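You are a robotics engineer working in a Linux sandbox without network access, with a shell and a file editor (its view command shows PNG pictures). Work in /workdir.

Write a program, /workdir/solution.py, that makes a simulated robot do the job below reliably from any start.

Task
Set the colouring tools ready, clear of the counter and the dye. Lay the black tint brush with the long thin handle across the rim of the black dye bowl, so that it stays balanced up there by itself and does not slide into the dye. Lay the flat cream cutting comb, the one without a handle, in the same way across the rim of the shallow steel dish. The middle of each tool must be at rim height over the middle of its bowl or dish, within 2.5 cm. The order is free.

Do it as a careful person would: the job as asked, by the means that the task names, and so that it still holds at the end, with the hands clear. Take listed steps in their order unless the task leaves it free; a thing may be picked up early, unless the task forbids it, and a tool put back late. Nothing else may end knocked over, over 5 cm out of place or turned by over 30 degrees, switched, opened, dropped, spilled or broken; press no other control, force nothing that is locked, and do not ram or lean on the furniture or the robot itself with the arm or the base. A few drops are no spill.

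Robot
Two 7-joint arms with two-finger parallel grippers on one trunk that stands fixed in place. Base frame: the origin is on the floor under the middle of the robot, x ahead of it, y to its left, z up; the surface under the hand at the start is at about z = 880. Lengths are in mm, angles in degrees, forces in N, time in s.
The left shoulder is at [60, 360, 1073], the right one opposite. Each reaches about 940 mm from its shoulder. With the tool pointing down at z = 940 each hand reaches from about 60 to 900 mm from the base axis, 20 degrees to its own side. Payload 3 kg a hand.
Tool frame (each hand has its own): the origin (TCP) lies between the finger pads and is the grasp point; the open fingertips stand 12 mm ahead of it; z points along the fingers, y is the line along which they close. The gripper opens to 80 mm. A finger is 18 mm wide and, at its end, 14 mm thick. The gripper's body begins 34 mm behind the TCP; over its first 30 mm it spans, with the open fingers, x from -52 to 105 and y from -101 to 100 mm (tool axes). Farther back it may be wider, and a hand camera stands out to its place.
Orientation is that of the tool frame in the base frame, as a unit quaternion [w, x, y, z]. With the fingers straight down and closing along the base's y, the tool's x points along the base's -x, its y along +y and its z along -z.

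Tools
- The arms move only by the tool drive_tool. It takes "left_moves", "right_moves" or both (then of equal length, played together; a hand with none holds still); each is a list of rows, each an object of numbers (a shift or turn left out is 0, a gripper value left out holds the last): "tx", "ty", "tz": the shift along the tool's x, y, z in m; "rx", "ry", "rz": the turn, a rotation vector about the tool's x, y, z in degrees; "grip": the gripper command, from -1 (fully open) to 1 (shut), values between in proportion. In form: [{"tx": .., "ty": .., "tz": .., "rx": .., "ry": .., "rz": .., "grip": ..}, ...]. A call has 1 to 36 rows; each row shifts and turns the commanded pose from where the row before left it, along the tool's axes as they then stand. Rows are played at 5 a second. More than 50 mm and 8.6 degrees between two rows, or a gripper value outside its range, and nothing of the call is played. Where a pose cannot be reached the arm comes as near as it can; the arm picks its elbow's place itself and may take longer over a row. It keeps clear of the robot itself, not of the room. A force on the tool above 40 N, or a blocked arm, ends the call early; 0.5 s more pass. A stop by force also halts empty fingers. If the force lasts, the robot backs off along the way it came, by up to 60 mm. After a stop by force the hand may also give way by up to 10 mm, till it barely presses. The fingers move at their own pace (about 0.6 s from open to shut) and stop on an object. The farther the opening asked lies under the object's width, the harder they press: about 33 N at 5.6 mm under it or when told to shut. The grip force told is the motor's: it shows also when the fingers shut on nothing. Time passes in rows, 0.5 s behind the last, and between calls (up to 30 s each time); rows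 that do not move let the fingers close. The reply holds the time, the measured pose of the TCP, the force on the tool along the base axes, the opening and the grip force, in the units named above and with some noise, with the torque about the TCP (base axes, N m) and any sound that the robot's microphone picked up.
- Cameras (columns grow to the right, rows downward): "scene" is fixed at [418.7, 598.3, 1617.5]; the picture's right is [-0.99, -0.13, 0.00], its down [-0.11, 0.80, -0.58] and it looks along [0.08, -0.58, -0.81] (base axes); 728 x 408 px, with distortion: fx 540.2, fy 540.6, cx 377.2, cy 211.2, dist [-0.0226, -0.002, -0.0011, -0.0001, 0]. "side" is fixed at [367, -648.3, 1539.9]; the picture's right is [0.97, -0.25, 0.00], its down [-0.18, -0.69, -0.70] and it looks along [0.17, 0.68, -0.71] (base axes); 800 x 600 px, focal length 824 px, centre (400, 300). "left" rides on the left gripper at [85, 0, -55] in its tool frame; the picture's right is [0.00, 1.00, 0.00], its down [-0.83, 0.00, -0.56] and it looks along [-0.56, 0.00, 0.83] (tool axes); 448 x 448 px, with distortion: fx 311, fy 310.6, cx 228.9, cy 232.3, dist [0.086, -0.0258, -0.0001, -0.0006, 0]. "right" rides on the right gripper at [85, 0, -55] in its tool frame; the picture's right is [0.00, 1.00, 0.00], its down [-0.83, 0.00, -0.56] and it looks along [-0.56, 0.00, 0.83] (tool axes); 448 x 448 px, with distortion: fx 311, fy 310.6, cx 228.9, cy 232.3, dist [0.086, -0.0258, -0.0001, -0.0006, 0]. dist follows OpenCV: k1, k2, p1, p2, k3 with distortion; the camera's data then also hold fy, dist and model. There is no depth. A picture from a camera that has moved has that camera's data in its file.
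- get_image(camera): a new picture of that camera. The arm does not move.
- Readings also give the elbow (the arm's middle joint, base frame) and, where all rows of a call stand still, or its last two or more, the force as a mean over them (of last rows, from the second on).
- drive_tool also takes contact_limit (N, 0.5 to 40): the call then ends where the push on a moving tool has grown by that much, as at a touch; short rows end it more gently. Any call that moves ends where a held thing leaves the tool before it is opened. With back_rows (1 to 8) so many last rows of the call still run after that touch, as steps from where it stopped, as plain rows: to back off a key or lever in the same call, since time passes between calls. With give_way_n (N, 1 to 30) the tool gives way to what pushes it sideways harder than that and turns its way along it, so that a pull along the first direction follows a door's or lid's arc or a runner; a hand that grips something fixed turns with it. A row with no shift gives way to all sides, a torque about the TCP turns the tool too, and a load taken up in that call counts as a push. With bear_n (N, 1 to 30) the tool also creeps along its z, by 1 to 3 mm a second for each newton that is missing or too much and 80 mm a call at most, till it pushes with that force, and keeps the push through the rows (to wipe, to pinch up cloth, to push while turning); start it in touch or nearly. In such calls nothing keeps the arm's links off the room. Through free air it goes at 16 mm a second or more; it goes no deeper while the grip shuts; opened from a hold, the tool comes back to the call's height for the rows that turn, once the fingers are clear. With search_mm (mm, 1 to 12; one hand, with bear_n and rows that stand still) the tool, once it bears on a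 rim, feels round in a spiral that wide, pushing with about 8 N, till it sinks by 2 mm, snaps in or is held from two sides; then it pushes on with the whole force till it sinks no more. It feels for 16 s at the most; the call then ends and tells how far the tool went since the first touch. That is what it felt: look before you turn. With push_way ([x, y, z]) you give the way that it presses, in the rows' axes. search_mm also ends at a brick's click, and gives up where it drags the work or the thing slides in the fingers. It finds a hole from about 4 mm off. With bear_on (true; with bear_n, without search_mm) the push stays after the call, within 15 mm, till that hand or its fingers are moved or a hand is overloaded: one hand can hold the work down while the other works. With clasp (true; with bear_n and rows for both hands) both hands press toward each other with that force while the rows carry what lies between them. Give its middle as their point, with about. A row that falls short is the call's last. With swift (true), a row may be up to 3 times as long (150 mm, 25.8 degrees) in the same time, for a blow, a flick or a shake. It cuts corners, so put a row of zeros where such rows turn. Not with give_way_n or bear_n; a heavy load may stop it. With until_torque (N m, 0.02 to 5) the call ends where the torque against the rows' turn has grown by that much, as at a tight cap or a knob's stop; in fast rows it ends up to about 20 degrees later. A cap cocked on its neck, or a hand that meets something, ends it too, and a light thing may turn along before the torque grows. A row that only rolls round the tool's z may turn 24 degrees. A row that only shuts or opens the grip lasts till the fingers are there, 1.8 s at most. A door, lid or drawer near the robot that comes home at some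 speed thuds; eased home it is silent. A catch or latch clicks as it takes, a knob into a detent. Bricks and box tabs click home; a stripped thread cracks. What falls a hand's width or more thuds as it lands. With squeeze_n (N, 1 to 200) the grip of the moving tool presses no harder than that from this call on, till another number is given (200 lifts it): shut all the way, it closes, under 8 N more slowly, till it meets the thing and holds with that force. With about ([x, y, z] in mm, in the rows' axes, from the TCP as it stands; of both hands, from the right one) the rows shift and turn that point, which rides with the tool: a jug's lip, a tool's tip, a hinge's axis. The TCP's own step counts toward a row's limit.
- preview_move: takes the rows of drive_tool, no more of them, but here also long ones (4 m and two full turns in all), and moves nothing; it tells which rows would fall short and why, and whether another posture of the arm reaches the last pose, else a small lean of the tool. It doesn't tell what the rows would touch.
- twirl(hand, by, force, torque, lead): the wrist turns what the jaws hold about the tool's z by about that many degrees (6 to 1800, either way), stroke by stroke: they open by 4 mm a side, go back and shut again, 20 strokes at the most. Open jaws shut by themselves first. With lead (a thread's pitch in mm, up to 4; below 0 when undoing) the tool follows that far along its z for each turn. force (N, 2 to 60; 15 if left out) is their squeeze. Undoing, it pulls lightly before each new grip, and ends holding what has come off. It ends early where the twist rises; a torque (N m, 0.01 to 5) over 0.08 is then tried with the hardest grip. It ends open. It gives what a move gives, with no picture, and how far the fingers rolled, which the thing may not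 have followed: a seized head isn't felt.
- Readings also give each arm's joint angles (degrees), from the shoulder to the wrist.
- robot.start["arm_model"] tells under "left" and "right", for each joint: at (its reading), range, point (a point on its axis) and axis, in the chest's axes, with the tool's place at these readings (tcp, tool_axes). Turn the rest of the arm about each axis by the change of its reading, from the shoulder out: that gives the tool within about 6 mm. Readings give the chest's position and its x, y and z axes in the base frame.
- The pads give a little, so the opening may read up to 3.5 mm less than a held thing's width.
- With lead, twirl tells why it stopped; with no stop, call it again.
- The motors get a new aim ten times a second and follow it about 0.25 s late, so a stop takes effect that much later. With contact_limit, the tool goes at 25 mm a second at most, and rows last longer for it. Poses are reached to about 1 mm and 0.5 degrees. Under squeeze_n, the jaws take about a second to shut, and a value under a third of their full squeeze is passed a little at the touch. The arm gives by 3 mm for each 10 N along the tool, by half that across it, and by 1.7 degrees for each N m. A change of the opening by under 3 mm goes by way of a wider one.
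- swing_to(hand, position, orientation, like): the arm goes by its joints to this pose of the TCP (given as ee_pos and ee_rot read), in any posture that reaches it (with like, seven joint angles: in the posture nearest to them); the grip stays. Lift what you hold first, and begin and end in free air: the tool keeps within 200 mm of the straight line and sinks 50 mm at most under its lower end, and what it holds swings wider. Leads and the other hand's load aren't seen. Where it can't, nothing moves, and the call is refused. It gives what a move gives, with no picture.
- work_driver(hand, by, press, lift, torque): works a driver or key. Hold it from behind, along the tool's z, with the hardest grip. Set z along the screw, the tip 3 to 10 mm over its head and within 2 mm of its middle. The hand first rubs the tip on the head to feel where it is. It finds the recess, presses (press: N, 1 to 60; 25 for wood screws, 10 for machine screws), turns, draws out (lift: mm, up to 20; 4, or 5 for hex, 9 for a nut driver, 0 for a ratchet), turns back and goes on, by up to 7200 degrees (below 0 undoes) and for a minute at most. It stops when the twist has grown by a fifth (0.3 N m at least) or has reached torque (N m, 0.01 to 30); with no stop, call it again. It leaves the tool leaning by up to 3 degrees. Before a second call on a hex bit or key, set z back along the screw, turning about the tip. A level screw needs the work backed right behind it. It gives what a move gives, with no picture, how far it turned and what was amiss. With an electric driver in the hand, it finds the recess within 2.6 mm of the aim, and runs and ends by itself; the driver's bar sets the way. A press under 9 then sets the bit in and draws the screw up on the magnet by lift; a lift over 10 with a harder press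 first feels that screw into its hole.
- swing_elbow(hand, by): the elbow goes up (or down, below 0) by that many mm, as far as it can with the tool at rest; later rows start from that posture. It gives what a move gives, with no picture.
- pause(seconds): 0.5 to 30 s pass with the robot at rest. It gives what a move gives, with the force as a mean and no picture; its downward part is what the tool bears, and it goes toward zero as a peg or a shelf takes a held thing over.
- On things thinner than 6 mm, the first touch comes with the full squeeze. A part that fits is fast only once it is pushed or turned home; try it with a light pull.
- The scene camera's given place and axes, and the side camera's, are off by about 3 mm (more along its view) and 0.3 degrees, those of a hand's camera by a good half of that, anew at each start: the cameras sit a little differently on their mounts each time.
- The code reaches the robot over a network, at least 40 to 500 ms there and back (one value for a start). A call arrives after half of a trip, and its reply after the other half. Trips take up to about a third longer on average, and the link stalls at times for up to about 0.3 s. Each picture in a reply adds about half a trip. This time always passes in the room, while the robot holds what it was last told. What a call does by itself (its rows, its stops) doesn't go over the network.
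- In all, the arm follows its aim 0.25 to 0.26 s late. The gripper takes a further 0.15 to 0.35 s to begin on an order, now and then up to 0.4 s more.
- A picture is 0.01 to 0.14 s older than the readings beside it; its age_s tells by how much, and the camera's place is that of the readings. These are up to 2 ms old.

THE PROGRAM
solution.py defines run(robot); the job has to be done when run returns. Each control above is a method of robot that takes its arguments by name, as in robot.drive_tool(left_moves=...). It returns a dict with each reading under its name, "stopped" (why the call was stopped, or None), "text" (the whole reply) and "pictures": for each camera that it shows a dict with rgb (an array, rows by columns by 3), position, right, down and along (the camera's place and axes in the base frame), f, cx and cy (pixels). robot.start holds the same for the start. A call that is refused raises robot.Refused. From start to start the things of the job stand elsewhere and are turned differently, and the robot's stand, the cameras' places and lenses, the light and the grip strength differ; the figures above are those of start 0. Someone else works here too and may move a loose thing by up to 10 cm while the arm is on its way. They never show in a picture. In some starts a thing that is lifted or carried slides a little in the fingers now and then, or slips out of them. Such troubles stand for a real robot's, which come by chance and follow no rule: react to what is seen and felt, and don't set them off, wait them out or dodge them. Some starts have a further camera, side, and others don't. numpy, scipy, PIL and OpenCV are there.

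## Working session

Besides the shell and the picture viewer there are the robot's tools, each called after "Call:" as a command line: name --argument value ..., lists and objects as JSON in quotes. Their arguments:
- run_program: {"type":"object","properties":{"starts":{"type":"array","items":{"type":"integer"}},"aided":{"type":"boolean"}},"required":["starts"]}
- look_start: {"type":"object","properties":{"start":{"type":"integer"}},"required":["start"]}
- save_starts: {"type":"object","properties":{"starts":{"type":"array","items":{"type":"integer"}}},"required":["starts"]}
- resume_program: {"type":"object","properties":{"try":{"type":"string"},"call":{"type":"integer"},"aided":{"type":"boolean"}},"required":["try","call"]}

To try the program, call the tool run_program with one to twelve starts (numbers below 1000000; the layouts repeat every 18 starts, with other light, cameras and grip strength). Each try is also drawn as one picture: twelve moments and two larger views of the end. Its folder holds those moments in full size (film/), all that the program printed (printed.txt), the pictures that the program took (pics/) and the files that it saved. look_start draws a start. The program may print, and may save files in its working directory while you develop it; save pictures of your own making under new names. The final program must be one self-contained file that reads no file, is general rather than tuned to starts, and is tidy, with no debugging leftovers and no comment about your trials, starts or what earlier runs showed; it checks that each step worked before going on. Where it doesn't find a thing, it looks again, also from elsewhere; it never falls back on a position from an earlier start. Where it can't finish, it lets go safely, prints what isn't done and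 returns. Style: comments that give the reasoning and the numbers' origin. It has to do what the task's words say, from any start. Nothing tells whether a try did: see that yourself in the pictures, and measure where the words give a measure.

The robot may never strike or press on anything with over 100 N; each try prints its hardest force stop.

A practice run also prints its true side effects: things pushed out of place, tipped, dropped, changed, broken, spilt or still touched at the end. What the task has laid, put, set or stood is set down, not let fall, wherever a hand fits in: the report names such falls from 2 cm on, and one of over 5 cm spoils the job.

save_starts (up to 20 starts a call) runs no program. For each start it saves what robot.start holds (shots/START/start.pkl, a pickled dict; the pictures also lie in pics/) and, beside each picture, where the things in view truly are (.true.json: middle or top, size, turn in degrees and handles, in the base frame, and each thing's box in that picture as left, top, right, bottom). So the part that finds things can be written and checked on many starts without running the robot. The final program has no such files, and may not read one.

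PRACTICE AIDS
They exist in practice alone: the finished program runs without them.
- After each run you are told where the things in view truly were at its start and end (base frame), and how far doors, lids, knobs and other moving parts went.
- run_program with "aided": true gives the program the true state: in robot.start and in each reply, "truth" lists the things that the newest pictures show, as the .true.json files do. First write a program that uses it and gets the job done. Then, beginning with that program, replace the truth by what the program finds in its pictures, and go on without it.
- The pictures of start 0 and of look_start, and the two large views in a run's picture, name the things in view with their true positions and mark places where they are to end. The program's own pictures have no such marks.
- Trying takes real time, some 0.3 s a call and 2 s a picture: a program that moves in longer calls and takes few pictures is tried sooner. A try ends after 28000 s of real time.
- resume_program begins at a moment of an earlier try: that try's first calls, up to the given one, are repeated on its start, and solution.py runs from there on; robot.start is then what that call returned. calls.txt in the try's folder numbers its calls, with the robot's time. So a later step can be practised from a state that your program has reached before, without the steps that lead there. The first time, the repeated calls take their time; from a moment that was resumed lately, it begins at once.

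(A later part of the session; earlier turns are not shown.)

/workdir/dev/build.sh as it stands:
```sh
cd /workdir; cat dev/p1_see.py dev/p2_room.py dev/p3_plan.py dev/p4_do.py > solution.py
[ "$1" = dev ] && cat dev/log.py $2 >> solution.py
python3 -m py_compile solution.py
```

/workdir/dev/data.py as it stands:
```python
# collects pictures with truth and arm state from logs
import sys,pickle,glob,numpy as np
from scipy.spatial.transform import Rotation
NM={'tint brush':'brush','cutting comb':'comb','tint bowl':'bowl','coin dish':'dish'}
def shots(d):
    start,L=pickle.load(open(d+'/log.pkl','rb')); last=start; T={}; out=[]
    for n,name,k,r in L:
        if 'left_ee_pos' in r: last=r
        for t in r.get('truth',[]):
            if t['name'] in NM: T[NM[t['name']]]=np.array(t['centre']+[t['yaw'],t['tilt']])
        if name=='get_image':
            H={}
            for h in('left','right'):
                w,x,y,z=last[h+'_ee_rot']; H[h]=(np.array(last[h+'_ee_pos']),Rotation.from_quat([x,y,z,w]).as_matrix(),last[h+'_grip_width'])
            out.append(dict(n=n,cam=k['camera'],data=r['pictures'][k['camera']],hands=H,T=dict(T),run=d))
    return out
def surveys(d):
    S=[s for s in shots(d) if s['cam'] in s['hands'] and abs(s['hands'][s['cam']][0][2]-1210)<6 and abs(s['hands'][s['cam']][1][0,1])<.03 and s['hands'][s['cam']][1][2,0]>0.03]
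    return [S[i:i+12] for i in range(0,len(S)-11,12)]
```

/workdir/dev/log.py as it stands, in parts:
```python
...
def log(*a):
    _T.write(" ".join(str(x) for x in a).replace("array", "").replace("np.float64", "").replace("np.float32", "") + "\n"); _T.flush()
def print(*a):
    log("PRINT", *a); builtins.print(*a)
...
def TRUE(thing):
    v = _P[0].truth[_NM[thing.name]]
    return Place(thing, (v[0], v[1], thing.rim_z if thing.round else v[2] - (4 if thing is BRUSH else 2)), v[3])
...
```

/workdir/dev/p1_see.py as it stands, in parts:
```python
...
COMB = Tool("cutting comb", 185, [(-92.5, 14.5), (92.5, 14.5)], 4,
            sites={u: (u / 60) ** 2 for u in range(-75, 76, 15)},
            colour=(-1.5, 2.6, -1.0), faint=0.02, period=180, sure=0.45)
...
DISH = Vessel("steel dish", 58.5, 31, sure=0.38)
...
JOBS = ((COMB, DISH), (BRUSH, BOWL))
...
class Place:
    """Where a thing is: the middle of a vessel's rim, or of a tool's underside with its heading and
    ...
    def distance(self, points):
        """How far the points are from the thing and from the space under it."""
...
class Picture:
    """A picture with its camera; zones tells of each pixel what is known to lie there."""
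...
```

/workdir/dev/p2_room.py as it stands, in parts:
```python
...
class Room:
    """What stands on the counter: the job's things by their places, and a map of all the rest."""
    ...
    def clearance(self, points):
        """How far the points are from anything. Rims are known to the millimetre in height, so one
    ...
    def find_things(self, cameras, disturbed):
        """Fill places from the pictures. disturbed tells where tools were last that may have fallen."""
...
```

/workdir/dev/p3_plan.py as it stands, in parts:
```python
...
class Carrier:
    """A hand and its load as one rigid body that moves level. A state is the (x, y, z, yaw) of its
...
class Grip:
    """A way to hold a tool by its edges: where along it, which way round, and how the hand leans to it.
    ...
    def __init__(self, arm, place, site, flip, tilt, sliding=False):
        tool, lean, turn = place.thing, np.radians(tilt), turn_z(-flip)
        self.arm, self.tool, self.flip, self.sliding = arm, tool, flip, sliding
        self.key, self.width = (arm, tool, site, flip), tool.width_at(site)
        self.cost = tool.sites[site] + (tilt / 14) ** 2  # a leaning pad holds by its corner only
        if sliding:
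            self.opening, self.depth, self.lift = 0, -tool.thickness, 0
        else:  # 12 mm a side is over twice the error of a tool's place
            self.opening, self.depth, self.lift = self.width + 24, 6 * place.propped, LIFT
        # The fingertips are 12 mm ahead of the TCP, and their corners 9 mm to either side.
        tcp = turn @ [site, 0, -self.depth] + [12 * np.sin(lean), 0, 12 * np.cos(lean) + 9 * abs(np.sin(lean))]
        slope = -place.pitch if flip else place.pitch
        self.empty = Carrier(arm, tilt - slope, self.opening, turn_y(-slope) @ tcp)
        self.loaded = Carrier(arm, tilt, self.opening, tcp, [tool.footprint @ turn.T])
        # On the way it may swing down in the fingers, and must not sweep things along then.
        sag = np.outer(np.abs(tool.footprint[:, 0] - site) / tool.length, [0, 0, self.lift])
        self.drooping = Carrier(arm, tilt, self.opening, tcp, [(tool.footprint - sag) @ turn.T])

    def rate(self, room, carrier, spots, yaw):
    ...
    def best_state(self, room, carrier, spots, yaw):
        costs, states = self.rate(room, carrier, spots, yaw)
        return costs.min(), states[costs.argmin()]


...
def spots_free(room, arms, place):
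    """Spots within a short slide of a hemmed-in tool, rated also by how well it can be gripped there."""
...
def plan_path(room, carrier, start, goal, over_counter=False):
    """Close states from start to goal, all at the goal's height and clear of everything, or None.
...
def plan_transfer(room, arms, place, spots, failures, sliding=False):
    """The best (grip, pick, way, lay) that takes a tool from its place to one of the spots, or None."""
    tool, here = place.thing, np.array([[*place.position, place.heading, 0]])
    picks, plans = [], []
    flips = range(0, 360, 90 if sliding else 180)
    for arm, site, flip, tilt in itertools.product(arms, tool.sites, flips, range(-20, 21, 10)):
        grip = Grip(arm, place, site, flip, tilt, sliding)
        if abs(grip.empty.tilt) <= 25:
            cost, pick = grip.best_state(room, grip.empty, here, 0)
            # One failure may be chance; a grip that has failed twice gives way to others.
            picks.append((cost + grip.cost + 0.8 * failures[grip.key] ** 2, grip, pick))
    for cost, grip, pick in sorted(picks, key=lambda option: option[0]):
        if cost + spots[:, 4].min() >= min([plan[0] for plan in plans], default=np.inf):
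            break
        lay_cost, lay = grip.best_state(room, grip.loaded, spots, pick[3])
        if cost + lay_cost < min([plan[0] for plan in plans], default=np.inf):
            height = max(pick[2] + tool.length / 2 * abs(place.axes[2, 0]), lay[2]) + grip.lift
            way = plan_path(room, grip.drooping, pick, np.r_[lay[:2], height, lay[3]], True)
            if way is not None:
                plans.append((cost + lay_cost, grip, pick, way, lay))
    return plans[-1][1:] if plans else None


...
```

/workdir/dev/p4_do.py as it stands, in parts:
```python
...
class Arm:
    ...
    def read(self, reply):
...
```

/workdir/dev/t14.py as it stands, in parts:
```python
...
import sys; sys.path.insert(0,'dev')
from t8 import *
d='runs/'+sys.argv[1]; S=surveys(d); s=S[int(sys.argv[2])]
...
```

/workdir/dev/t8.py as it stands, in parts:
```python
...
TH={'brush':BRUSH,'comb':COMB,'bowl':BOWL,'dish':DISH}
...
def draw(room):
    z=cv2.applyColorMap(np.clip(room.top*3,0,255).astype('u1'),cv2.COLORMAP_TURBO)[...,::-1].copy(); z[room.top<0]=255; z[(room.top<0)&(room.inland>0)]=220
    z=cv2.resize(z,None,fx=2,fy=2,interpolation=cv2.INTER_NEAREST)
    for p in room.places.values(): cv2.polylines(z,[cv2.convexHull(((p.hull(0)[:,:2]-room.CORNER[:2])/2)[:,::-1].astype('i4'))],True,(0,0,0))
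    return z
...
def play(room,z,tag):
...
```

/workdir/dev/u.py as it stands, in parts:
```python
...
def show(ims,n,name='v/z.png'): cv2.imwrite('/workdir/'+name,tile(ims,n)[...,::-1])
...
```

View /workdir/v/z.png

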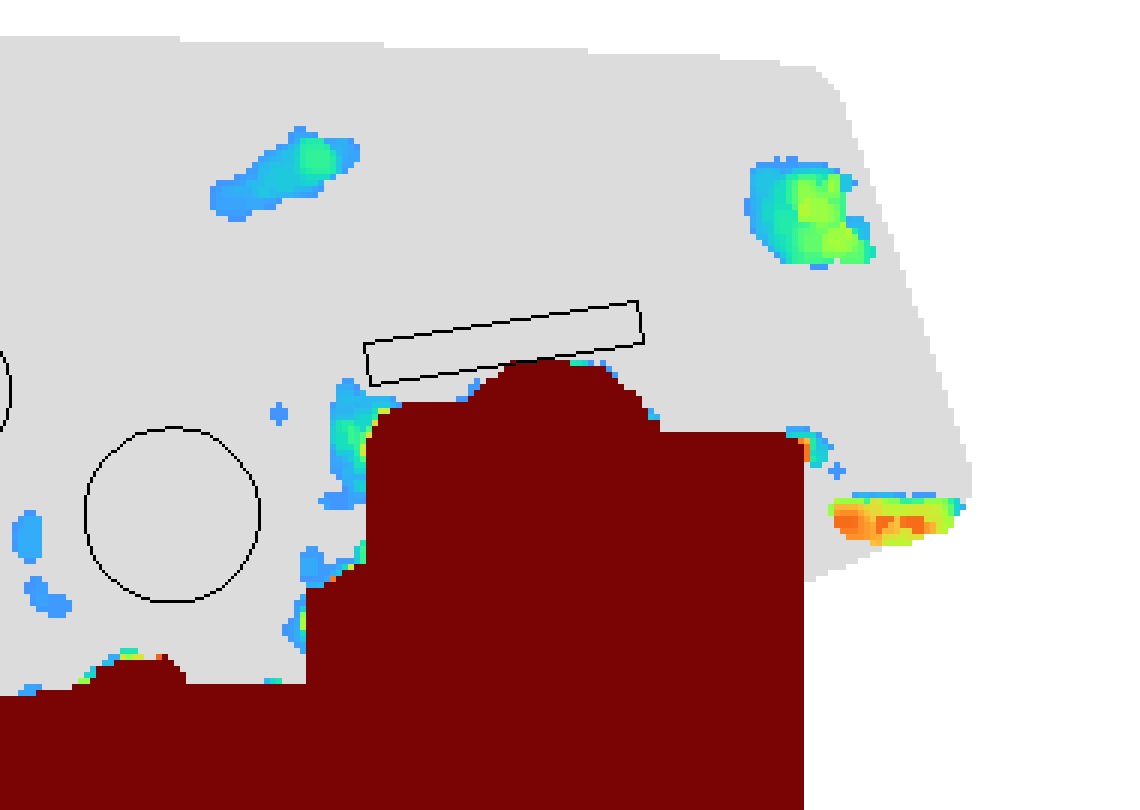

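```bash
cd /workdir; python3 - <<'E'
import json,glob
T={}
for f in glob.glob('shots/3/pics/*.true.json'):
    for t in json.load(open(f))['things']: T[t['name']+str(t.get('centre'))]=t
for k,t in T.items():
    if 'size' in t and t['centre'][2]>875: print(t['name'],t['centre'],t['size'],t['yaw'])
E
python3 - <<'E'
import sys,glob,re,numpy as np
sys.path.insert(0,'/workdir/dev')
import os; os.chdir('/workdir')
from data import *
for d in sorted(glob.glob('runs/0*')):
    if not os.path.exists(d+'/log.pkl') or d[5:8] in('003','011','012','009'): continue
    try: start,L=pickle.load(open(d+'/log.pkl','rb'))
    except Exception: continue
    T={}
    for n,name,k,r in L:
        if 'left_ee_pos' in r: last=r
        for t in r.get('truth',[]):
            if t['name'] in NM and 'size' in t:
                v=np.array(t['centre']+[t['yaw']]); o=T.get(t['name']); T[t['name']]=v
                if o is not None and np.linalg.norm((v-o)[:2])>8 and abs(v[2]-o[2])<2 and v[2]<910 and last['left_grasp_force']<5 and last['right_grasp_force']<5:
                    print(d[5:],n,NM[t['name']],o[:2],(v-o)[[0,1,3]],round(np.linalg.norm((v-o)[:2])))
E
```

```text
tint brush [550.0, -180.0, 884.0] [199.0, 38.0, 8.0] -90.0
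tint bowl [680.0, -130.0, 908.0] [124.0, 121.0, 56.0] -90.0
cutting comb [588.0, 283.0, 882.0] [185.0, 29.0, 4.0] -78.0
coin dish [761.0, 36.0, 895.0] [120.0, 117.0, 31.0] -11.0
pomade lid [729.0, 285.0, 1071.0] [96.0, 95.0, 8.0] -90.0
pomade tin [729.0, 285.0, 1057.0] [88.0, 88.0, 31.0] -90.0
tin lid [735.0, 294.0, 1037.0] [137.0, 135.0, 9.0] -122.0
lid [715.0, 204.0, 1004.0] [36.0, 36.0, 14.0] -124.0
alum stick [758.0, 338.0, 1056.0] [21.0, 21.0, 30.0] -90.0
lotion bottle [715.0, 204.0, 944.0] [42.0, 42.0, 128.0] -124.0
milk powder tin [735.0, 294.0, 959.0] [127.0, 126.0, 158.0] -122.0
hair clip [540.0, 100.0, 881.0] [85.0, 15.0, 3.0] -65.0
lid [728.0, 436.0, 1010.0] [20.0, 20.0, 22.0] -119.0
clipper oil bottle [728.0, 436.0, 949.0] [35.0, 35.0, 138.0] -119.0
005_start18 5 comb [530. 256.] [ 10. -84.   1.] 85
007_start18 10 dish [694.   4.] [-28. -24.  -2.] 37
007_start18 11 dish [666. -20.] [-16. -15.  -1.] 22
007_start32 10 dish [775.  87.] [ 40. -42.   0.] 58
008_start43 35 comb [634. 260.] [ 26. -82.  -1.] 86
008_start57 35 comb [588. 283.] [-5. 21.  0.] 22
008_start57 36 comb [583. 304.] [-14.  57.   0.] 59
010_start45 36 comb [604. 329.] [ 46. -82.   0.] 94
010_start50 36 comb [620. 326.] [ -8. -25.   0.] 26
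010_start50 37 comb [612. 301.] [ -9. -31.   1.] 32
010_start51 39 comb [624. 261.] [-28. -88.   1.] 92
010_start57 37 comb [588. 283.] [-61.  20.   7.] 64
010_start67 34 comb [593. 195.] [ 6. 24.  0.] 25
010_start67 35 comb [599. 219.] [13. 53.  0.] 55
010_start70 35 comb [677. 188.] [-52.  -5.   6.] 52
013_start56 95 brush [ 550. -230.] [-57. -48.   0.] 75
013_start59 37 comb [587. 265.] [ 41. -49.   1.] 64
013_start61 41 comb [634. 260.] [ 15. -65.   1.] 67
013_start70 37 comb [677. 188.] [ 60. -25.  -2.] 65
014_start21 37 comb [588. 283.] [ 60. -24.  -3.] 65
```

```bash
cd /workdir; cat > dev/t15.py <<'E'
# shove a thing against TRUE geometry, plan on real maps: t15.py seed n name [near]
import sys; sys.path.insert(0,'dev')
from t8 import *
RUNS=sorted(glob.glob('runs/014_*')+glob.glob('runs/013_*')+glob.glob('runs/010_start4*')+glob.glob('runs/010_start5[01]'))
def get_room(d):
    f='v/room_%s.pkl'%d[5:]
    if not os.path.exists(f):
        s=surveys(d)[0]; cams=[[Picture(x['data'],x['hands'][c]) for x in s if x['cam']==c] for c in('left','right')]
        room=Room([p for c in cams for p in zip(c,c[1:])]); room.find_things(cams,{})
        pickle.dump((room.top,room.gap,room.inland,{n:(room.places[th].position,room.places[th].heading) for n,th in TH.items()},s[0]['T'].get('bowl',s[-1]['T']['bowl'])),open(f,'wb'))
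    room=Room.__new__(Room); room.top,room.gap,room.inland,P,b=pickle.load(open(f,'rb'))
    room.places={TH[n]:Place(TH[n],*v) for n,v in P.items()}; return room,b[:2]-[680,-180]
CIRC=[(735,244,64),(715,154,21),(728,386,18),(832,118,33),(825,305,40),(540,50,12),(527,78,8),(553,22,8),(550,482,30),(500,473,25),(600,490,25)]
def true_gap(room,off,p):
    th=p.thing; pts=(p.position[:2]+th.points*(1 if th.round else 0)) if th.round else (p.position+np.array([(u,v*th.width/2,0) for u in np.linspace(-1,1,39)*th.length/2 for v in(-1,0,1)])@p.axes.T)[:,:2]
    g=min(np.linalg.norm(pts-off-c[:2],axis=1).min()-c[2] for c in np.array(CIRC))
    for q in room.places.values():
        g=min(g,np.linalg.norm(pts-q.position[:2],axis=1).min()-q.thing.radius+(0 if th.round else 8) if q.thing.round else q.distance(np.c_[pts,np.full(len(pts),880)]).min())
    return min(g,pts[:,0].min()-450-off[0]+(5 if th.round else 10),868+off[0]-pts[:,0].max())
if __name__=='__main__':
    rng=np.random.default_rng(int(sys.argv[1])); n=int(sys.argv[2]); th=TH[sys.argv[3]]; near=float(sys.argv[4]) if len(sys.argv)>4 else 1e9
    for d in RUNS[int(sys.argv[1])%2::2]:
        for k in range(n):
            room,off=get_room(d); old=room.places.pop(th)
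            for _ in range(300):
                a=rng.uniform(0,6.3); p=Place(th,old.position+rng.uniform(55,100)*np.array([np.cos(a),np.sin(a),0]),old.heading+rng.uniform(-7,7))
                g=true_gap(room,off,p)
                if 5<g<near and (near>1e8 or p.position[0]>old.position[0]): break
            else: continue
            room.places[th]=p
            if th is COMB: globals()['JOBS']=t8.JOBS=((COMB,DISH),) if 't8' in globals() else None
            play(room,draw(room),'%s %s h%.0f g%.0f'%(d[5:],np.round(p.position[:2]-off).astype(int),p.heading,g))
E
sed -i 's/^from t8 import \*$/from t8 import *\nimport t8/' dev/t15.py
(OMP_NUM_THREADS=1 timeout 560 python3 dev/t15.py 0 4 comb 30 > v/a0.txt 2>&1 &  OMP_NUM_THREADS=1 timeout 560 python3 dev/t15.py 1 4 comb 30 > v/a1.txt 2>&1; wait); cat v/a0.txt v/a1.txt | grep -c . ; cat v/a0.txt v/a1.txt | grep -E "NONE|SLIDE|NOG|NOB|Error" | cut -c1-200
```

```text
24
010_start44 [637 222] h95 g21 |  comb SLIDE[-115   26] l75/270/-20 y5>5 gap11,32 4s |  comb l0/180/0 y-85>-120 gap41,33 v[ 532 -250   58  -10] 2s
010_start44 [613 318] h104 g22 |  comb SLIDE[-59 -86] l-15/270/-10 y14>14 gap16,44 3s |  comb l60/180/0 y-76>25 gap32,38 v[ 682 -250   90   -7] 1s
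010_start44 [638 249] h104 g14 |  comb SLIDE[-84 -17] l45/270/-20 y14>14 gap16,44 3s |  comb l60/180/0 y-76>25 gap32,38 v[ 682 -250   90   -7] 1s
KeyError: <t8.Tool object at 0x7f3cb2db6660>
010_start45 [637 261] h103 g13 |  comb SLIDE[-99 -15] l45/270/-20 y13>13 gap11,40 3s |  comb l60/180/0 y-77>10 gap44,31 v[ 725 -217   90  -11] 3s
010_start45 [628 300] h101 g15 |  comb SLIDE[-90 -54] l15/270/-10 y11>11 gap9,40 4s |  comb l60/180/0 y-79>10 gap44,31 v[ 725 -217   90  -11] 2s
010_start45 [606 354] h105 g16 |  comb SLIDE[ -68 -108] l-45/270/-10 y15>15 gap11,41 3s |  comb l30/180/-10 y-75>15 gap35,29 v[ 725 -337   90  -19] 2s
KeyError: <t8.Tool object at 0x7fcbeb3b6660>
```

```bash
cd /workdir; tail -8 v/a0.txt; ls v/room_*; python3 - <<'E'
import sys; sys.path.insert(0,'dev')
from data import *
for d in sorted(glob.glob('runs/010_start4*')+glob.glob('runs/010_start5[01]')):
    S=surveys(d); print(d,len(S),[x['n'] for x in S[0]],[x['cam'][0] for x in S[0]])
E
grep -A4 -m1 FOUND runs/010_start4[67]/log.txt
```

```text
Traceback (most recent call last):
  File "/workdir/dev/t15.py", line 25, in <module>
    room,off=get_room(d); old=room.places.pop(th)
             ~~~~~~~~^^^
  File "/workdir/dev/t15.py", line 11, in get_room
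    pickle.dump((room.top,room.gap,room.inland,{n:(room.places[th].position,room.places[th].heading) for n,th in TH.items()},s[0]['T'].get('bowl',s[-1]['T']['bowl'])),open(f,'wb'))
                                                   ~~~~~~~~~~~^^^^
KeyError: <t8.Tool object at 0x7f3cb2db6660>
v/room_010_start44.pkl
v/room_010_start45.pkl
runs/010_start44 3 [8, 11, 13, 15, 17, 19, 22, 24, 26, 29, 32, 34] ['l', 'l', 'l', 'l', 'l', 'l', 'r', 'r', 'r', 'r', 'r', 'r']
runs/010_start45 8 [7, 9, 11, 13, 15, 17, 20, 22, 24, 26, 28, 30] ['l', 'l', 'l', 'l', 'l', 'l', 'r', 'r', 'r', 'r', 'r', 'r']
runs/010_start46 3 [6, 8, 10, 12, 14, 16, 19, 21, 23, 25, 27, 29] ['l', 'l', 'l', 'l', 'l', 'l', 'r', 'r', 'r', 'r', 'r', 'r']
runs/010_start47 3 [6, 8, 10, 12, 15, 17, 21, 23, 25, 28, 30, 32] ['l', 'l', 'l', 'l', 'l', 'l', 'r', 'r', 'r', 'r', 'r', 'r']
runs/010_start48 3 [6, 8, 10, 12, 14, 16, 19, 21, 23, 25, 27, 29] ['l', 'l', 'l', 'l', 'l', 'l', 'r', 'r', 'r', 'r', 'r', 'r']
runs/010_start50 4 [7, 9, 11, 13, 15, 17, 20, 22, 24, 26, 29, 31] ['l', 'l', 'l', 'l', 'l', 'l', 'r', 'r', 'r', 'r', 'r', 'r']
runs/010_start51 4 [6, 8, 10, 12, 14, 16, 20, 22, 25, 28, 30, 32] ['l', 'l', 'l', 'l', 'l', 'l', 'r', 'r', 'r', 'r', 'r', 'r']
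runs/010_start46/log.txt:FOUND #30 10s 6 []
runs/010_start46/log.txt-     dye bowl [ 725. -177.  936.] h 0 p 0 score 0.81  [ 730. -180.  908.  -90.    0.]
runs/010_start46/log.txt-     steel dish [712. -27. 911.] h 0 p 0 score 0.74  [716. -29. 895. 170.   0.]
runs/010_start46/log.txt-     cutting comb [532. 200. 880.] h 102 p 0 score 0.71  [534. 197. 882. -78.   0.]
runs/010_start46/log.txt-     tint brush [ 596. -227.  880.] h 269 p 0 score 0.83  [ 600. -230.  884.  -90.    0.]
--
runs/010_start47/log.txt:FOUND #33 7s 6 []
runs/010_start47/log.txt-     dye bowl [ 727. -182.  936.] h 0 p 0 score 0.92  [ 730. -180.  908.  -90.    0.]
runs/010_start47/log.txt-     steel dish [800. -21. 911.] h 0 p 0 score 0.70  [802. -20. 895. 121.   0.]
runs/010_start47/log.txt-     cutting comb [563. 274. 880.] h 102 p 0 score 0.63  [566. 276. 882. -78.   0.]
runs/010_start47/log.txt-     tint brush [ 598. -229.  880.] h 269 p 0 score 0.76  [ 600. -230.  884.  -90.    0.]
```

```bash
cd /workdir; python3 - <<'E'
p='dev/t15.py'; s=open(p).read()
s=s.replace("""            if th is COMB: globals()['JOBS']=t8.JOBS=((COMB,DISH),) if 't8' in globals() else None
            play(room,draw(room),'%s %s h%.0f g%.0f'%(d[5:],np.round(p.position[:2]-off).astype(int),p.heading,g))
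""","""            t8.JOBS=JOBS[:1] if th is COMB else JOBS
            play(room,draw(room),'%s %s h%.0f g%.0f'%(d[5:],np.round(p.position[:2]-off).astype(int),p.heading,g)); t8.JOBS=JOBS
""")
open(p,'w').write(s)
E
(OMP_NUM_THREADS=1 timeout 570 python3 dev/t15.py 0 4 comb 30 > v/a0.txt 2>&1 &  OMP_NUM_THREADS=1 timeout 570 python3 dev/t15.py 1 4 comb 30 > v/a1.txt 2>&1; wait); cat v/a0.txt v/a1.txt | grep -c . ; cat v/a0.txt v/a1.txt | grep -c SLIDE;  cat v/a0.txt v/a1.txt | grep -E "NONE|NOG|NOB|Error" | cut -c1-200
```

```text
92
44
010_start48 [646 189] h105 g22 |  comb NONE
014_start21 [642 213] h96 g17 |  comb NONE
014_start35 [582 340] h109 g22 |  comb NONE
013_start56 [645 208] h103 g18 |  comb NONE
013_start56 [651 204] h109 g9 |  comb NONE
013_start67 [652 199] h99 g10 |  comb NONE
013_start67 [615 322] h106 g17 |  comb NONE
013_start67 [648 204] h109 g12 |  comb NONE
014_start25 [651 179] h105 g19 |  comb NONE
```

```bash
cd /workdir; python3 - <<'E'
p='dev/p3_plan.py'; s=open(p).read()
old='''    flips = range(0, 360, 90 if sliding else 180)
    for arm, site, flip, tilt in itertools.product(arms, tool.sites, flips, range(-20, 21, 10)):
        grip = Grip(arm, place, site, flip, tilt, sliding)
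        if abs(grip.empty.tilt) <= 25:
'''
new='''    # Sliding fingers may stand any way round, and lean till the camera is 10 mm above the counter.
    flips, most = (range(0, 360, 30), 30) if sliding else ((0, 180), 20)
    for arm, site, flip, tilt in itertools.product(arms, tool.sites, flips, range(-most, most + 1, 10)):
        grip = Grip(arm, place, site, flip, tilt, sliding)
        if abs(grip.empty.tilt) <= most + 5:
'''
assert old in s
open(p,'w').write(s.replace(old,new))
E
(OMP_NUM_THREADS=1 timeout 570 python3 dev/t15.py 0 4 comb 30 > v/a0.txt 2>&1 &  OMP_NUM_THREADS=1 timeout 570 python3 dev/t15.py 1 4 comb 30 > v/a1.txt 2>&1; wait); cat v/a0.txt v/a1.txt | grep -c . ; cat v/a0.txt v/a1.txt | grep -c SLIDE;  cat v/a0.txt v/a1.txt | grep -E "NONE|NOG|NOB|Error" | cut -c1-200; cat v/a0.txt v/a1.txt | grep SLIDE | cut -c1-150
```

```text
92
49
010_start48 [646 189] h105 g22 |  comb SLIDE[-92  45] l-15/270/-30 y15>15 gap13,30 NOBACK 10s |  comb l60/180/0 y-75>-10 gap32,38 v[ 732 -290   90   -7] 2s
010_start48 [642 211] h102 g19 |  comb SLIDE[-88  23] l75/270/-30 y12>12 gap14,39 NOBACK 11s |  comb l60/180/0 y-78>-10 gap28,38 v[ 732 -290   90   -7] 1s
010_start51 [639 213] h96 g20 |  comb SLIDE[-117   19] l-45/270/-30 y6>6 gap20,28 NOBACK 9s |  comb l-15/180/0 y-84>-100 gap38,28 v[ 628 -502   85  -25] 2s
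014_start21 [642 213] h96 g17 |  comb SLIDE[-86  17] l60/270/-30 y6>6 gap12,37 NOBACK 8s |  comb l75/180/0 y-84>25 gap28,28 v[ 713 -325   82  -16] 2s
014_start35 [582 340] h109 g22 |  comb NONE
013_start56 [645 208] h103 g18 |  comb SLIDE[-89  24] l75/270/-30 y13>13 gap16,45 NOBACK 8s |  comb l60/180/0 y-77>20 gap28,22 v[ 666 -554   80  -25] 2s
013_start56 [651 204] h109 g9 |  comb SLIDE[-111   28] l75/240/-30 y-11>-11 gap20,28 NOBACK 9s |  comb l30/180/-10 y-71>20 gap34,22 v[ 666 -554   80  -25] 3s
013_start67 [652 199] h99 g10 |  comb NONE
013_start67 [615 322] h106 g17 |  comb NONE
013_start67 [648 204] h109 g12 |  comb NONE
014_start25 [651 179] h105 g19 |  comb SLIDE[-97  51] l-15/270/-30 y15>15 gap11,28 NOBACK 7s |  comb l75/180/0 y-75>15 gap36,20 v[ 767 -315   82  -16] 2s
010_start44 [637 222] h95 g21 |  comb SLIDE[-115   26] l-45/300/-20 y35>35 gap9,32 9s |  comb l0/180/0 y-85>-120 gap41,33 v[ 532 -250   58  -10] 2s
010_start44 [613 318] h104 g22 |  comb SLIDE[-59 -86] l-30/240/-20 y-16>-16 gap24,35 10s |  comb l60/180/0 y-76>25 gap32,38 v[ 682 -250   90   -7] 1s
010_start44 [638 249] h104 g14 |  comb SLIDE[-100  -17] l60/240/-20 y-16>-16 gap25,26 9s |  comb l15/180/0 y-76>-120 gap32,32 v[ 532 -190   50   -6] 2
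010_start48 [646 189] h105 g22 |  comb SLIDE[-92  45] l-15/270/-30 y15>15 gap13,30 NOBACK 10s |  comb l60/180/0 y-75>-10 gap32,38 v[ 732 -290   90   -
010_start48 [633 203] h99 g29 |  comb SLIDE[-79  31] l-30/300/-20 y39>39 gap9,44 11s |  comb l75/180/0 y-81>-15 gap34,39 v[ 732 -290   90   -7] 2s
010_start48 [642 211] h102 g19 |  comb SLIDE[-88  23] l75/270/-30 y12>12 gap14,39 NOBACK 11s |  comb l60/180/0 y-78>-10 gap28,38 v[ 732 -290   90   -7
010_start51 [629 309] h95 g21 |  comb SLIDE[-75 -77] l0/240/-20 y-25>-25 gap20,40 8s |  comb l45/180/-10 y-85>15 gap16,29 v[ 678 -322   90  -15] 2s
010_start51 [616 200] h109 g20 |  comb SLIDE[-62  32] l60/270/-10 y19>19 gap24,40 9s |  comb l45/180/0 y-71>15 gap28,29 v[ 678 -442   90  -22] 2s
010_start51 [640 223] h107 g16 |  comb SLIDE[-102    9] l75/240/-20 y-13>-13 gap22,30 8s |  comb l30/180/0 y-73>15 gap34,29 v[ 678 -442   90  -22] 2s
010_start51 [639 213] h96 g20 |  comb SLIDE[-117   19] l-45/270/-30 y6>6 gap20,28 NOBACK 9s |  comb l-15/180/0 y-84>-100 gap38,28 v[ 628 -502   85  -2
013_start62 [622 296] h105 g17 |  comb SLIDE[-68 -80] l45/240/-10 y-15>-15 gap23,36 9s |  comb l75/180/0 y-75>15 gap32,36 v[ 682 -312   90  -11] 1s
013_start62 [640 258] h104 g10 |  comb SLIDE[-102  -26] l75/240/-20 y-16>-16 gap22,22 8s |  comb l45/180/0 y-76>-5 gap27,36 v[ 682 -252   90   -7] 1s
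013_start62 [607 324] h104 g27 |  comb SLIDE[-69 -92] l-15/240/-20 y-16>-16 gap20,38 9s |  comb l45/180/0 y-76>-5 gap27,36 v[ 682 -252   90   -7] 1s
013_start70 [602 166] h107 g26 |  comb SLIDE[-66  68] l-15/300/-10 y47>47 gap34,42 7s |  comb l60/180/-10 y-73>10 gap41,16 v[ 760 -305   81  -12] 2s
013_start70 [633 161] h96 g9 |  comb SLIDE[-97  73] l-45/300/-10 y36>36 gap14,40 8s |  comb l-75/180/10 y-84>-185 gap32,30 v[ 760 -305   81  -12] 4s
013_start70 [643 240] h101 g12 |  comb SLIDE[-107   -6] l60/270/-20 y11>11 gap11,40 8s |  comb l-75/180/10 y-79>-185 gap25,30 v[ 760 -305   81  -12] 5
013_start70 [632 227] h106 g24 |  comb SLIDE[-96   7] l75/270/-10 y16>16 gap14,41 9s |  comb l60/180/-10 y-74>10 gap37,16 v[ 760 -305   81  -12] 2s
014_start21 [642 213] h96 g17 |  comb SLIDE[-86  17] l60/270/-30 y6>6 gap12,37 NOBACK 8s |  comb l75/180/0 y-84>25 gap28,28 v[ 713 -325   82  -16] 2s
014_start21 [623 277] h105 g21 |  comb SLIDE[-67 -47] l45/240/-10 y-15>-15 gap23,31 7s |  comb l45/180/-10 y-75>25 gap29,31 v[ 713 -505   85  -25] 2s
014_start21 [650 157] h102 g23 |  comb SLIDE[-110   73] l-60/330/-10 y72>72 gap6,32 7s |  comb l45/180/0 y-78>25 gap33,31 v[ 713 -505   85  -25] 2s
014_start21 [625 283] h101 g22 |  comb SLIDE[-69 -53] l30/240/-20 y-19>-19 gap22,31 8s |  comb l60/180/0 y-79>25 gap28,31 v[ 713 -505   85  -25] 2s
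014_start31 [623 335] h98 g21 |  comb SLIDE[ -99 -101] l-15/240/-20 y-22>-22 gap22,36 8s |  comb l0/180/0 y-82>-80 gap36,30 v[ 645 -381   90  -15] 2s
014_start31 [631 195] h102 g23 |  comb SLIDE[-91  39] l0/270/-20 y12>12 gap11,41 8s |  comb l45/180/0 y-78>15 gap32,31 v[ 645 -501   90  -22] 1s
014_start31 [630 326] h99 g13 |  comb SLIDE[-90 -92] l0/240/-20 y-21>-21 gap19,38 7s |  comb l45/180/0 y-81>15 gap28,31 v[ 645 -501   90  -22] 1s
014_start31 [629 193] h105 g21 |  comb SLIDE[-89  41] l75/270/-20 y15>15 gap20,43 8s |  comb l30/180/0 y-75>-85 gap30,26 v[ 645 -261   90   -7] 2s
014_start35 [646 267] h99 g5 |  comb SLIDE[-110  -35] l45/270/-20 y9>9 gap8,40 8s |  comb r-75/0/-10 y99>20 gap32,26 v[600 405 -59 -22] 3s
014_start35 [623 313] h105 g12 |  comb SLIDE[-71 -81] l0/240/-20 y-15>-15 gap27,45 8s |  comb l75/180/-10 y-75>-10 gap22,20 v[ 750 -375   74  -16] 2s
010_start45 [637 261] h103 g13 |  comb SLIDE[-115  -15] l60/240/-20 y-17>-17 gap25,31 10s |  comb l0/180/0 y-77>-70 gap36,30 v[ 725 -217   90  -11] 2s
010_start45 [628 300] h101 g15 |  comb SLIDE[-90 -54] l30/240/-20 y-19>-19 gap27,25 10s |  comb l60/180/0 y-79>10 gap44,31 v[ 725 -217   90  -11] 2s
010_start45 [606 354] h105 g16 |  comb SLIDE[ -68 -108] l0/240/-10 y-15>-15 gap18,41 8s |  comb l30/180/-10 y-75>15 gap35,29 v[ 725 -337   90  -19] 2s
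013_start45 [638 262] h100 g14 |  comb SLIDE[-116  -16] l60/240/-20 y-20>-20 gap22,30 11s |  comb l0/180/0 y-80>-70 gap36,30 v[ 725 -217   90  -11] 2s
013_start45 [627 245] h97 g29 |  comb SLIDE[-105    1] l75/240/-20 y-23>-23 gap27,23 8s |  comb l-15/180/0 y-83>-60 gap36,33 v[475 -37  26 -10] 2s
013_start56 [633 259] h103 g18 |  comb SLIDE[-77 -43] l60/240/-10 y-17>-17 gap16,26 9s |  comb l75/180/0 y-77>20 gap31,22 v[ 716 -374   82  -16] 2s
013_start56 [645 208] h103 g18 |  comb SLIDE[-89  24] l75/270/-30 y13>13 gap16,45 NOBACK 8s |  comb l60/180/0 y-77>20 gap28,22 v[ 666 -554   80  -25] 
013_start56 [629 310] h95 g22 |  comb SLIDE[-105  -62] l0/240/-20 y-25>-25 gap20,37 8s |  comb r-30/0/0 y95>20 gap32,22 v[516 466 -62 -25] 4s
013_start56 [651 204] h109 g9 |  comb SLIDE[-111   28] l75/240/-30 y-11>-11 gap20,28 NOBACK 9s |  comb l30/180/-10 y-71>20 gap34,22 v[ 666 -554   80  
013_start61 [636 245] h109 g15 |  comb SLIDE[-82 -31] l60/240/-10 y-11>-11 gap16,34 8s |  comb l60/180/-10 y-71>20 gap36,23 v[ 763 -254   81  -12] 3s
013_start61 [639 254] h97 g15 |  comb SLIDE[-117  -24] l45/240/-20 y-23>-23 gap14,28 8s |  comb l-45/180/10 y-83>-160 gap36,23 v[ 763 -434   84  -22] 
013_start61 [630 293] h97 g20 |  comb SLIDE[-76 -63] l15/240/-20 y-23>-23 gap22,41 9s |  comb l75/180/0 y-83>20 gap30,23 v[ 763 -314   82  -16] 2s
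013_start61 [627 284] h101 g20 |  comb SLIDE[-89 -54] l30/240/-20 y-19>-19 gap29,31 9s |  comb l45/180/-10 y-79>20 gap32,23 v[ 763 -434   84  -22] 3s
013_start67 [635 327] h99 g8 |  comb SLIDE[-111  -93] l75/270/0 y9>9 gap12,33 9s |  comb l-15/180/0 y-81>-65 gap32,37 v[ 646 -560   90  -24] 2s
014_start25 [634 266] h100 g17 |  comb SLIDE[-80 -52] l45/240/-20 y-20>-20 gap23,31 8s |  comb l75/180/0 y-80>15 gap28,20 v[ 767 -315   82  -16] 2s
014_start25 [651 179] h105 g19 |  comb SLIDE[-97  51] l-15/270/-30 y15>15 gap11,28 NOBACK 7s |  comb l75/180/0 y-75>15 gap36,20 v[ 767 -315   82  -16]
014_start25 [638 222] h107 g18 |  comb SLIDE[-100    8] l75/240/-20 y-13>-13 gap24,26 7s |  comb l45/180/-10 y-73>15 gap38,20 v[ 767 -315   82  -16] 3
014_start25 [636 238] h106 g18 |  comb SLIDE[-98  -8] l75/240/-10 y-14>-14 gap20,20 8s |  comb l45/180/-10 y-74>15 gap35,20 v[ 767 -315   82  -16] 3s
014_start34 [635 285] h97 g16 |  comb SLIDE[-99 -51] l30/270/-10 y7>7 gap11,36 7s |  comb l-60/180/10 y-83>-180 gap34,25 v[ 762 -304   81  -12] 3s
014_start34 [629 301] h106 g7 |  comb SLIDE[-77 -67] l0/240/-20 y-14>-14 gap16,36 8s |  comb l75/180/-10 y-74>5 gap32,23 v[ 762 -424   83  -19] 2s
014_start34 [611 327] h109 g17 |  comb SLIDE[-59 -93] l-30/240/-20 y-11>-11 gap18,36 8s |  comb l75/180/-10 y-71>5 gap34,23 v[ 762 -424   83  -19] 2s
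014_start34 [637 316] h99 g8 |  comb SLIDE[-101  -82] l30/270/-10 y9>9 gap8,36 8s |  comb l-75/180/10 y-81>-185 gap34,29 v[ 762 -304   81  -12] 5s
```

```bash
cd /workdir; cat > dev/t16.py <<'E'
import sys; sys.path.insert(0,'dev')
from t15 import *
ims=[]
for d,x,y,h in (('014_start35',582,340,109),('013_start67',652,199,99),('013_start67',615,322,106),('013_start67',648,204,109)):
    room,off=get_room('runs/'+d); room.places[COMB]=Place(COMB,[x+off[0],y+off[1],880],h); z=draw(room); pl=room.places.pop(COMB)
    here=np.array([[*pl.position,pl.heading,0]])
    spots=spots_free(room,arms,pl); o=np.argsort(spots[:,4]); print(d,pl.position,'gap',room.clearance(pl.position+COMB.footprint@pl.axes.T).min(),'spots',np.isfinite(spots[:,4]).sum(),np.round(spots[o[:3]],1).tolist())
    n=0
    for arm,site,flip,tilt in itertools.product(arms,COMB.sites,range(0,360,30),range(-30,31,10)):
        g=Grip(arm,pl,site,flip,tilt,True); c,p=g.best_state(room,g.empty,here,0)
        if np.isfinite(c):
            n+=1
            if n>4: continue
            lc,lay=g.best_state(room,g.loaded,spots,p[3]); way=plan_path(room,g.drooping,p,np.r_[lay[:2],880,lay[3]],True) if np.isfinite(lc) else None
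            print('  ',arm.name,site,flip,tilt,round(c,1),np.round(p),round(lc,1),np.round(lay),way is not None)
    print(n); ims.append(z[40:340,250:680])
u.show(ims,2)
E
OMP_NUM_THREADS=1 python3 dev/t16.py
```

```text
014_start35 [682. 340. 880.] gap 0.0 spots 32 [[652.0, 232.0, 880.0, 109.0, 5.3], [636.0, 232.0, 880.0, 109.0, 5.4], [636.0, 248.0, 880.0, 109.0, 5.8]]
   left -75 210 -30 2.5 [682. 340. 880. -41.] 5.4 [636. 232. 880. -41.] False
   left -75 210 -20 4.1 [682. 340. 880. -41.] 5.5 [636. 232. 880. -41.] False
   left -75 240 -30 3.9 [682. 340. 880. -11.] 7.2 [620. 248. 880. -11.] False
   left -75 240 -20 0.8 [682. 340. 880. -11.] 6.8 [652. 232. 880. -11.] False
103
013_start67 [652. 149. 880.] gap 0.0 spots 27 [[556.0, 184.0, 880.0, 99.0, 6.1], [540.0, 184.0, 880.0, 99.0, 6.3], [524.0, 184.0, 880.0, 99.0, 6.5]]
   left 75 240 -30 5.2 [652. 149. 880. -21.] 7.5 [524. 184. 880. -21.] False
   right 75 240 -30 7.9 [652. 149. 880. -21.] 7.5 [524. 184. 880. -21.] False
2
013_start67 [615. 272. 880.] gap 0.0 spots 27 [[540.0, 184.0, 880.0, 106.0, 5.7], [556.0, 184.0, 880.0, 106.0, 5.8], [540.0, 200.0, 880.0, 106.0, 6.0]]
   left -60 210 -30 5.3 [615. 272. 880. -44.] 5.7 [540. 184. 880. -44.] False
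   left -60 240 -30 3.5 [615. 272. 880. -14.] 6.1 [540. 200. 880. -14.] False
   left -60 270 -30 4.0 [615. 272. 880.  16.] 6.3 [556. 184. 880.  16.] False
   left -45 240 -30 1.6 [615. 272. 880. -14.] 5.7 [540. 184. 880. -14.] False
37
013_start67 [648. 154. 880.] gap 0.0 spots 31 [[556.0, 184.0, 880.0, 109.0, 5.2], [556.0, 168.0, 880.0, 109.0, 5.3], [540.0, 184.0, 880.0, 109.0, 5.4]]
   left 45 240 -30 5.1 [648. 154. 880. -11.] 5.4 [540. 184. 880. -11.] False
   left 60 210 -30 4.1 [648. 154. 880. -41.] 6.6 [556. 152. 880. -41.] False
   left 60 240 -30 2.6 [648. 154. 880. -11.] 5.5 [540. 184. 880. -11.] False
   left 60 270 -30 4.8 [648. 154. 880.  19.] 5.2 [556. 184. 880.  19.] False
14
```

View /workdir/v/z.png

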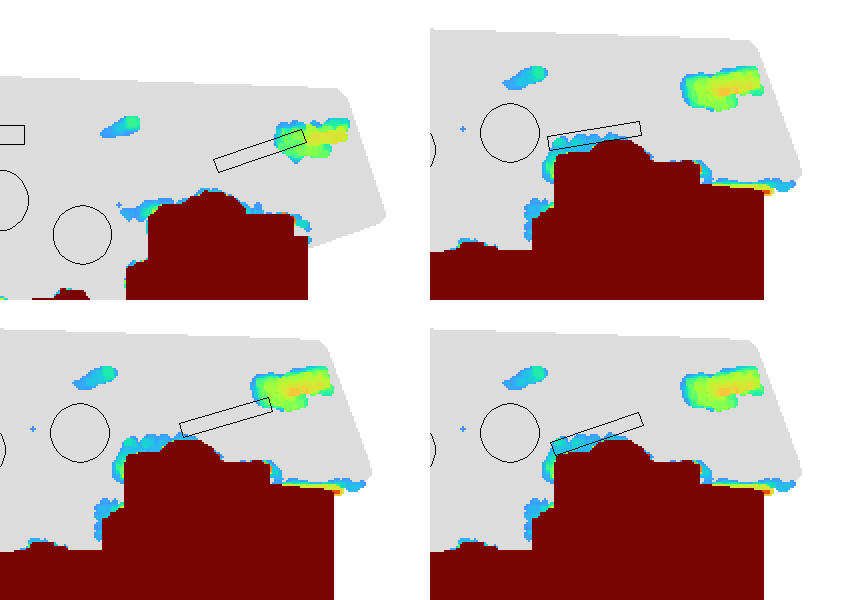

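```bash
cd /workdir; python3 - <<'E'
p='dev/p3_plan.py'; s=open(p).read()
old='''        self.drooping = Carrier(arm, tilt, self.opening, tcp, [(tool.footprint - sag) @ turn.T])
'''
new='''        # The map swells things by up to 10 mm, so a hemmed-in tool gets out only if its middle line alone counts.
        load = tool.footprint[1::3] if sliding else tool.footprint - sag
        self.drooping = Carrier(arm, tilt, self.opening, tcp, [load @ turn.T])
'''
assert old in s
open(p,'w').write(s.replace(old,new))
E
cat > dev/t14.py <<'E'
import sys; sys.path.insert(0,'dev')
from t8 import *
d='runs/'+sys.argv[1]; s=surveys(d)[int(sys.argv[2])]
cams=[[Picture(x['data'],x['hands'][c]) for x in s if x['cam']==c] for c in('left','right')]
room=Room([p for c in cams for p in zip(c,c[1:])]); room.find_things(cams,{}); play(room,draw(room),d)
E
OMP_NUM_THREADS=1 python3 dev/t14.py 014_start21 1;  OMP_NUM_THREADS=1 python3 dev/t14.py 014_start21 3; OMP_NUM_THREADS=1 python3 dev/t14.py 010_start45 1; grep -E "^   #(3[3-9]|4[0-9]) " runs/014_start21/log.txt | cut -c1-150; sh dev/build.sh dev
```

```text
runs/014_start21 |  comb SLIDE[-93  24] l75/270/-30 y9>9 gap12,41 NOBACK 8s |  comb l75/180/0 y-81>30 gap32,27 v[ 763 -385   90  -19] 2s | brush r60/180/0 y91>90 gap30,49 v[581  48 -61  -5] 1s
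runs/014_start21 |  comb SLIDE[-77  40] l-45/270/-30 y9>9 gap16,29 NOBACK 7s |  comb l75/0/0 y99>-155 gap31,28 v[ 713 -326   82  -16] 2s | brush r60/180/0 y91>90 gap30,50 v[581  48 -61  -5] 1s
runs/010_start45 |  comb SLIDE[-43  32] l-30/300/-10 y42>42 gap34,43 7s |  comb l75/180/0 y-78>0 gap28,34 v[ 725 -157   90   -7] 1s | brush r60/180/0 y90>90 gap31,80 v[628  50 -61  -5] 1s
   #33 t52.3 right n16 [711.5, -327.2, 1210.3] F [-0.8, 0.5, 0.7] w 80.1 0.0  
   #35 t54.0 left n2 [479.5, 400.0, 1209.0] F [-0.2, 0.1, 0.0] w 53.0 0.0  
   #36 t59.1 left n22 [572.6, 354.3, 958.3] F [0.1, 0.8, 0.1] w 53.0 0.1  
   #37 t64.6 left n24 [573.4, 353.2, 909.4] F [-1.4, 0.6, 0.1] w 53.0 0.1  
   #38 t70.9 left n34 [572.7, 352.7, 893.7] F [0.0, -0.1, 0.4] w 53.0 0.1 stopped in row 28 (left hand): TOUCH 
   #39 t71.7 left n1 [572.7, 352.7, 893.7] F [-0.2, 0.5, 0.5] w 53.0 0.0  
   #40 t72.6 left n1 [573.7, 352.1, 894.9] F [0.3, 0.1, -0.3] w 53.0 0.0  
   #42 t74.7 left n6 [575.5, 352.9, 960.5] F [0.4, 0.1, 0.0] w 53.0 0.0  
   #43 t79.7 left n22 [480.0, 398.5, 1211.0] F [0.7, 0.1, -0.6] w 53.0 0.2  
   #44 t80.6 left n1 [480.0, 398.7, 1210.8] F [0.6, 0.4, -0.3] w 53.0 0.0  
   #46 t83.2 left n2 [480.0, 398.7, 1210.9] F [0.7, 0.1, 0.3] w 80.1 0.1  
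   #47 t87.1 right n16 [476.9, -400.3, 1210.0] F [-0.4, 0.1, 0.0] w 80.1 0.0  
   #48 t87.9 right n1 [477.2, -400.3, 1209.9] F [-0.2, 0.3, -0.3] w 80.1 0.1  
```

Call:
resume_program --try "014_start21" --call 48 --aided true

```text
start 21: the program ran to its end; ended at 427 s after 181 calls; force stops 0; side effects: none; picture: runs/015_start21/film.png
truly, at the start (base frame, mm): tint brush middle [550.0, -180.0, 884.0], turned -90.0 degrees; tint bowl middle [680.0, -130.0, 908.0], turned -90.0 degrees; cutting comb middle [588.0, 283.0, 882.0], turned -78.0 degrees; coin dish middle [761.0, 36.0, 895.0], turned -11.0 degrees; pomade lid middle [729.0, 285.0, 1071.0], turned -90.0 degrees; pomade tin middle [729.0, 285.0, 1057.0], turned -90.0 degrees; tin lid middle [735.0, 294.0, 1037.0], turned -122.0 degrees; lid middle [715.0, 204.0, 1004.0], turned -124.0 degrees; alum stick middle [758.0, 338.0, 1056.0], turned -90.0 degrees; hair spray can button middle [832.0, 168.0, 1149.0], slid to -0.0 (shut 0.0, open 3.0); lotion bottle middle [715.0, 204.0, 944.0], turned -124.0 degrees; milk powder tin middle [735.0, 294.0, 959.0], turned -122.0 degrees; hair spray can middle [832.0, 168.0, 1010.0], turned -123.0 degrees; handled comb middle [817.0, 343.0, 987.0], turned -30.0 degrees; lid middle [728.0, 436.0, 1010.0], turned -119.0 degrees; handled comb middle [840.0, 364.0, 1003.0], turned -33.0 degrees
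truly, at the end (base frame, mm): tint brush middle [681.0, -130.0, 940.0], turned -90.0 degrees; tint bowl middle [680.0, -130.0, 908.0], turned -90.0 degrees; cutting comb middle [758.0, 33.0, 913.0], turned 20.0 degrees; coin dish middle [761.0, 37.0, 895.0], turned -12.0 degrees; pomade lid middle [729.0, 285.0, 1071.0], turned -90.0 degrees; pomade tin middle [729.0, 285.0, 1057.0], turned -90.0 degrees; lid middle [728.0, 436.0, 1010.0], turned -119.0 degrees; alum stick middle [758.0, 338.0, 1056.0], turned -90.0 degrees; tin lid middle [735.0, 294.0, 1037.0], turned -122.0 degrees; black hair clipper taper lever middle [581.0, 514.0, 907.0], turned to -0.0 degrees (shut 0.0, open 50.0); black hair clipper middle [550.0, 532.0, 900.0], turned -170.0 degrees; black hair clipper switch middle [540.0, 584.0, 920.0], slid to -0.0 (shut 0.0, open 9.0); lamp plug middle [413.0, -418.0, 850.0], turned -90.0 degrees; lid middle [715.0, 204.0, 1004.0], turned -124.0 degrees; power adapter middle [409.0, -364.0, 848.0], turned -90.0 degrees; clipper oil bottle middle [728.0, 436.0, 949.0], turned -119.0 degrees
truly, parts that move: hair spray can button slides from 0 (shut) to 3 (open) mm: -0 at the start, -0 to -0 on the way, -0 at the end; power strip switch turns from -14 (shut) to 14 (open) degrees: 14 at the start, 14 to 14 on the way, 14 at the end; black hair clipper taper lever turns from 0 (shut) to 50 (open) degrees: -0 at the start, -0 to -0 on the way, -0 at the end; black hair clipper switch slides from 0 (shut) to 9 (open) mm: -0 at the start, -0 to -0 on the way, -0 at the end; orange hair clip jaw turns from 0 (shut) to 30 (open) degrees: -0 at the start, -0 to -0 on the way, -0 at the end; shallow plywood drawer slides from 0 (shut) to 260 (open) mm: 0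 at the start, 0 to 0 on the way, 0 at the end
```

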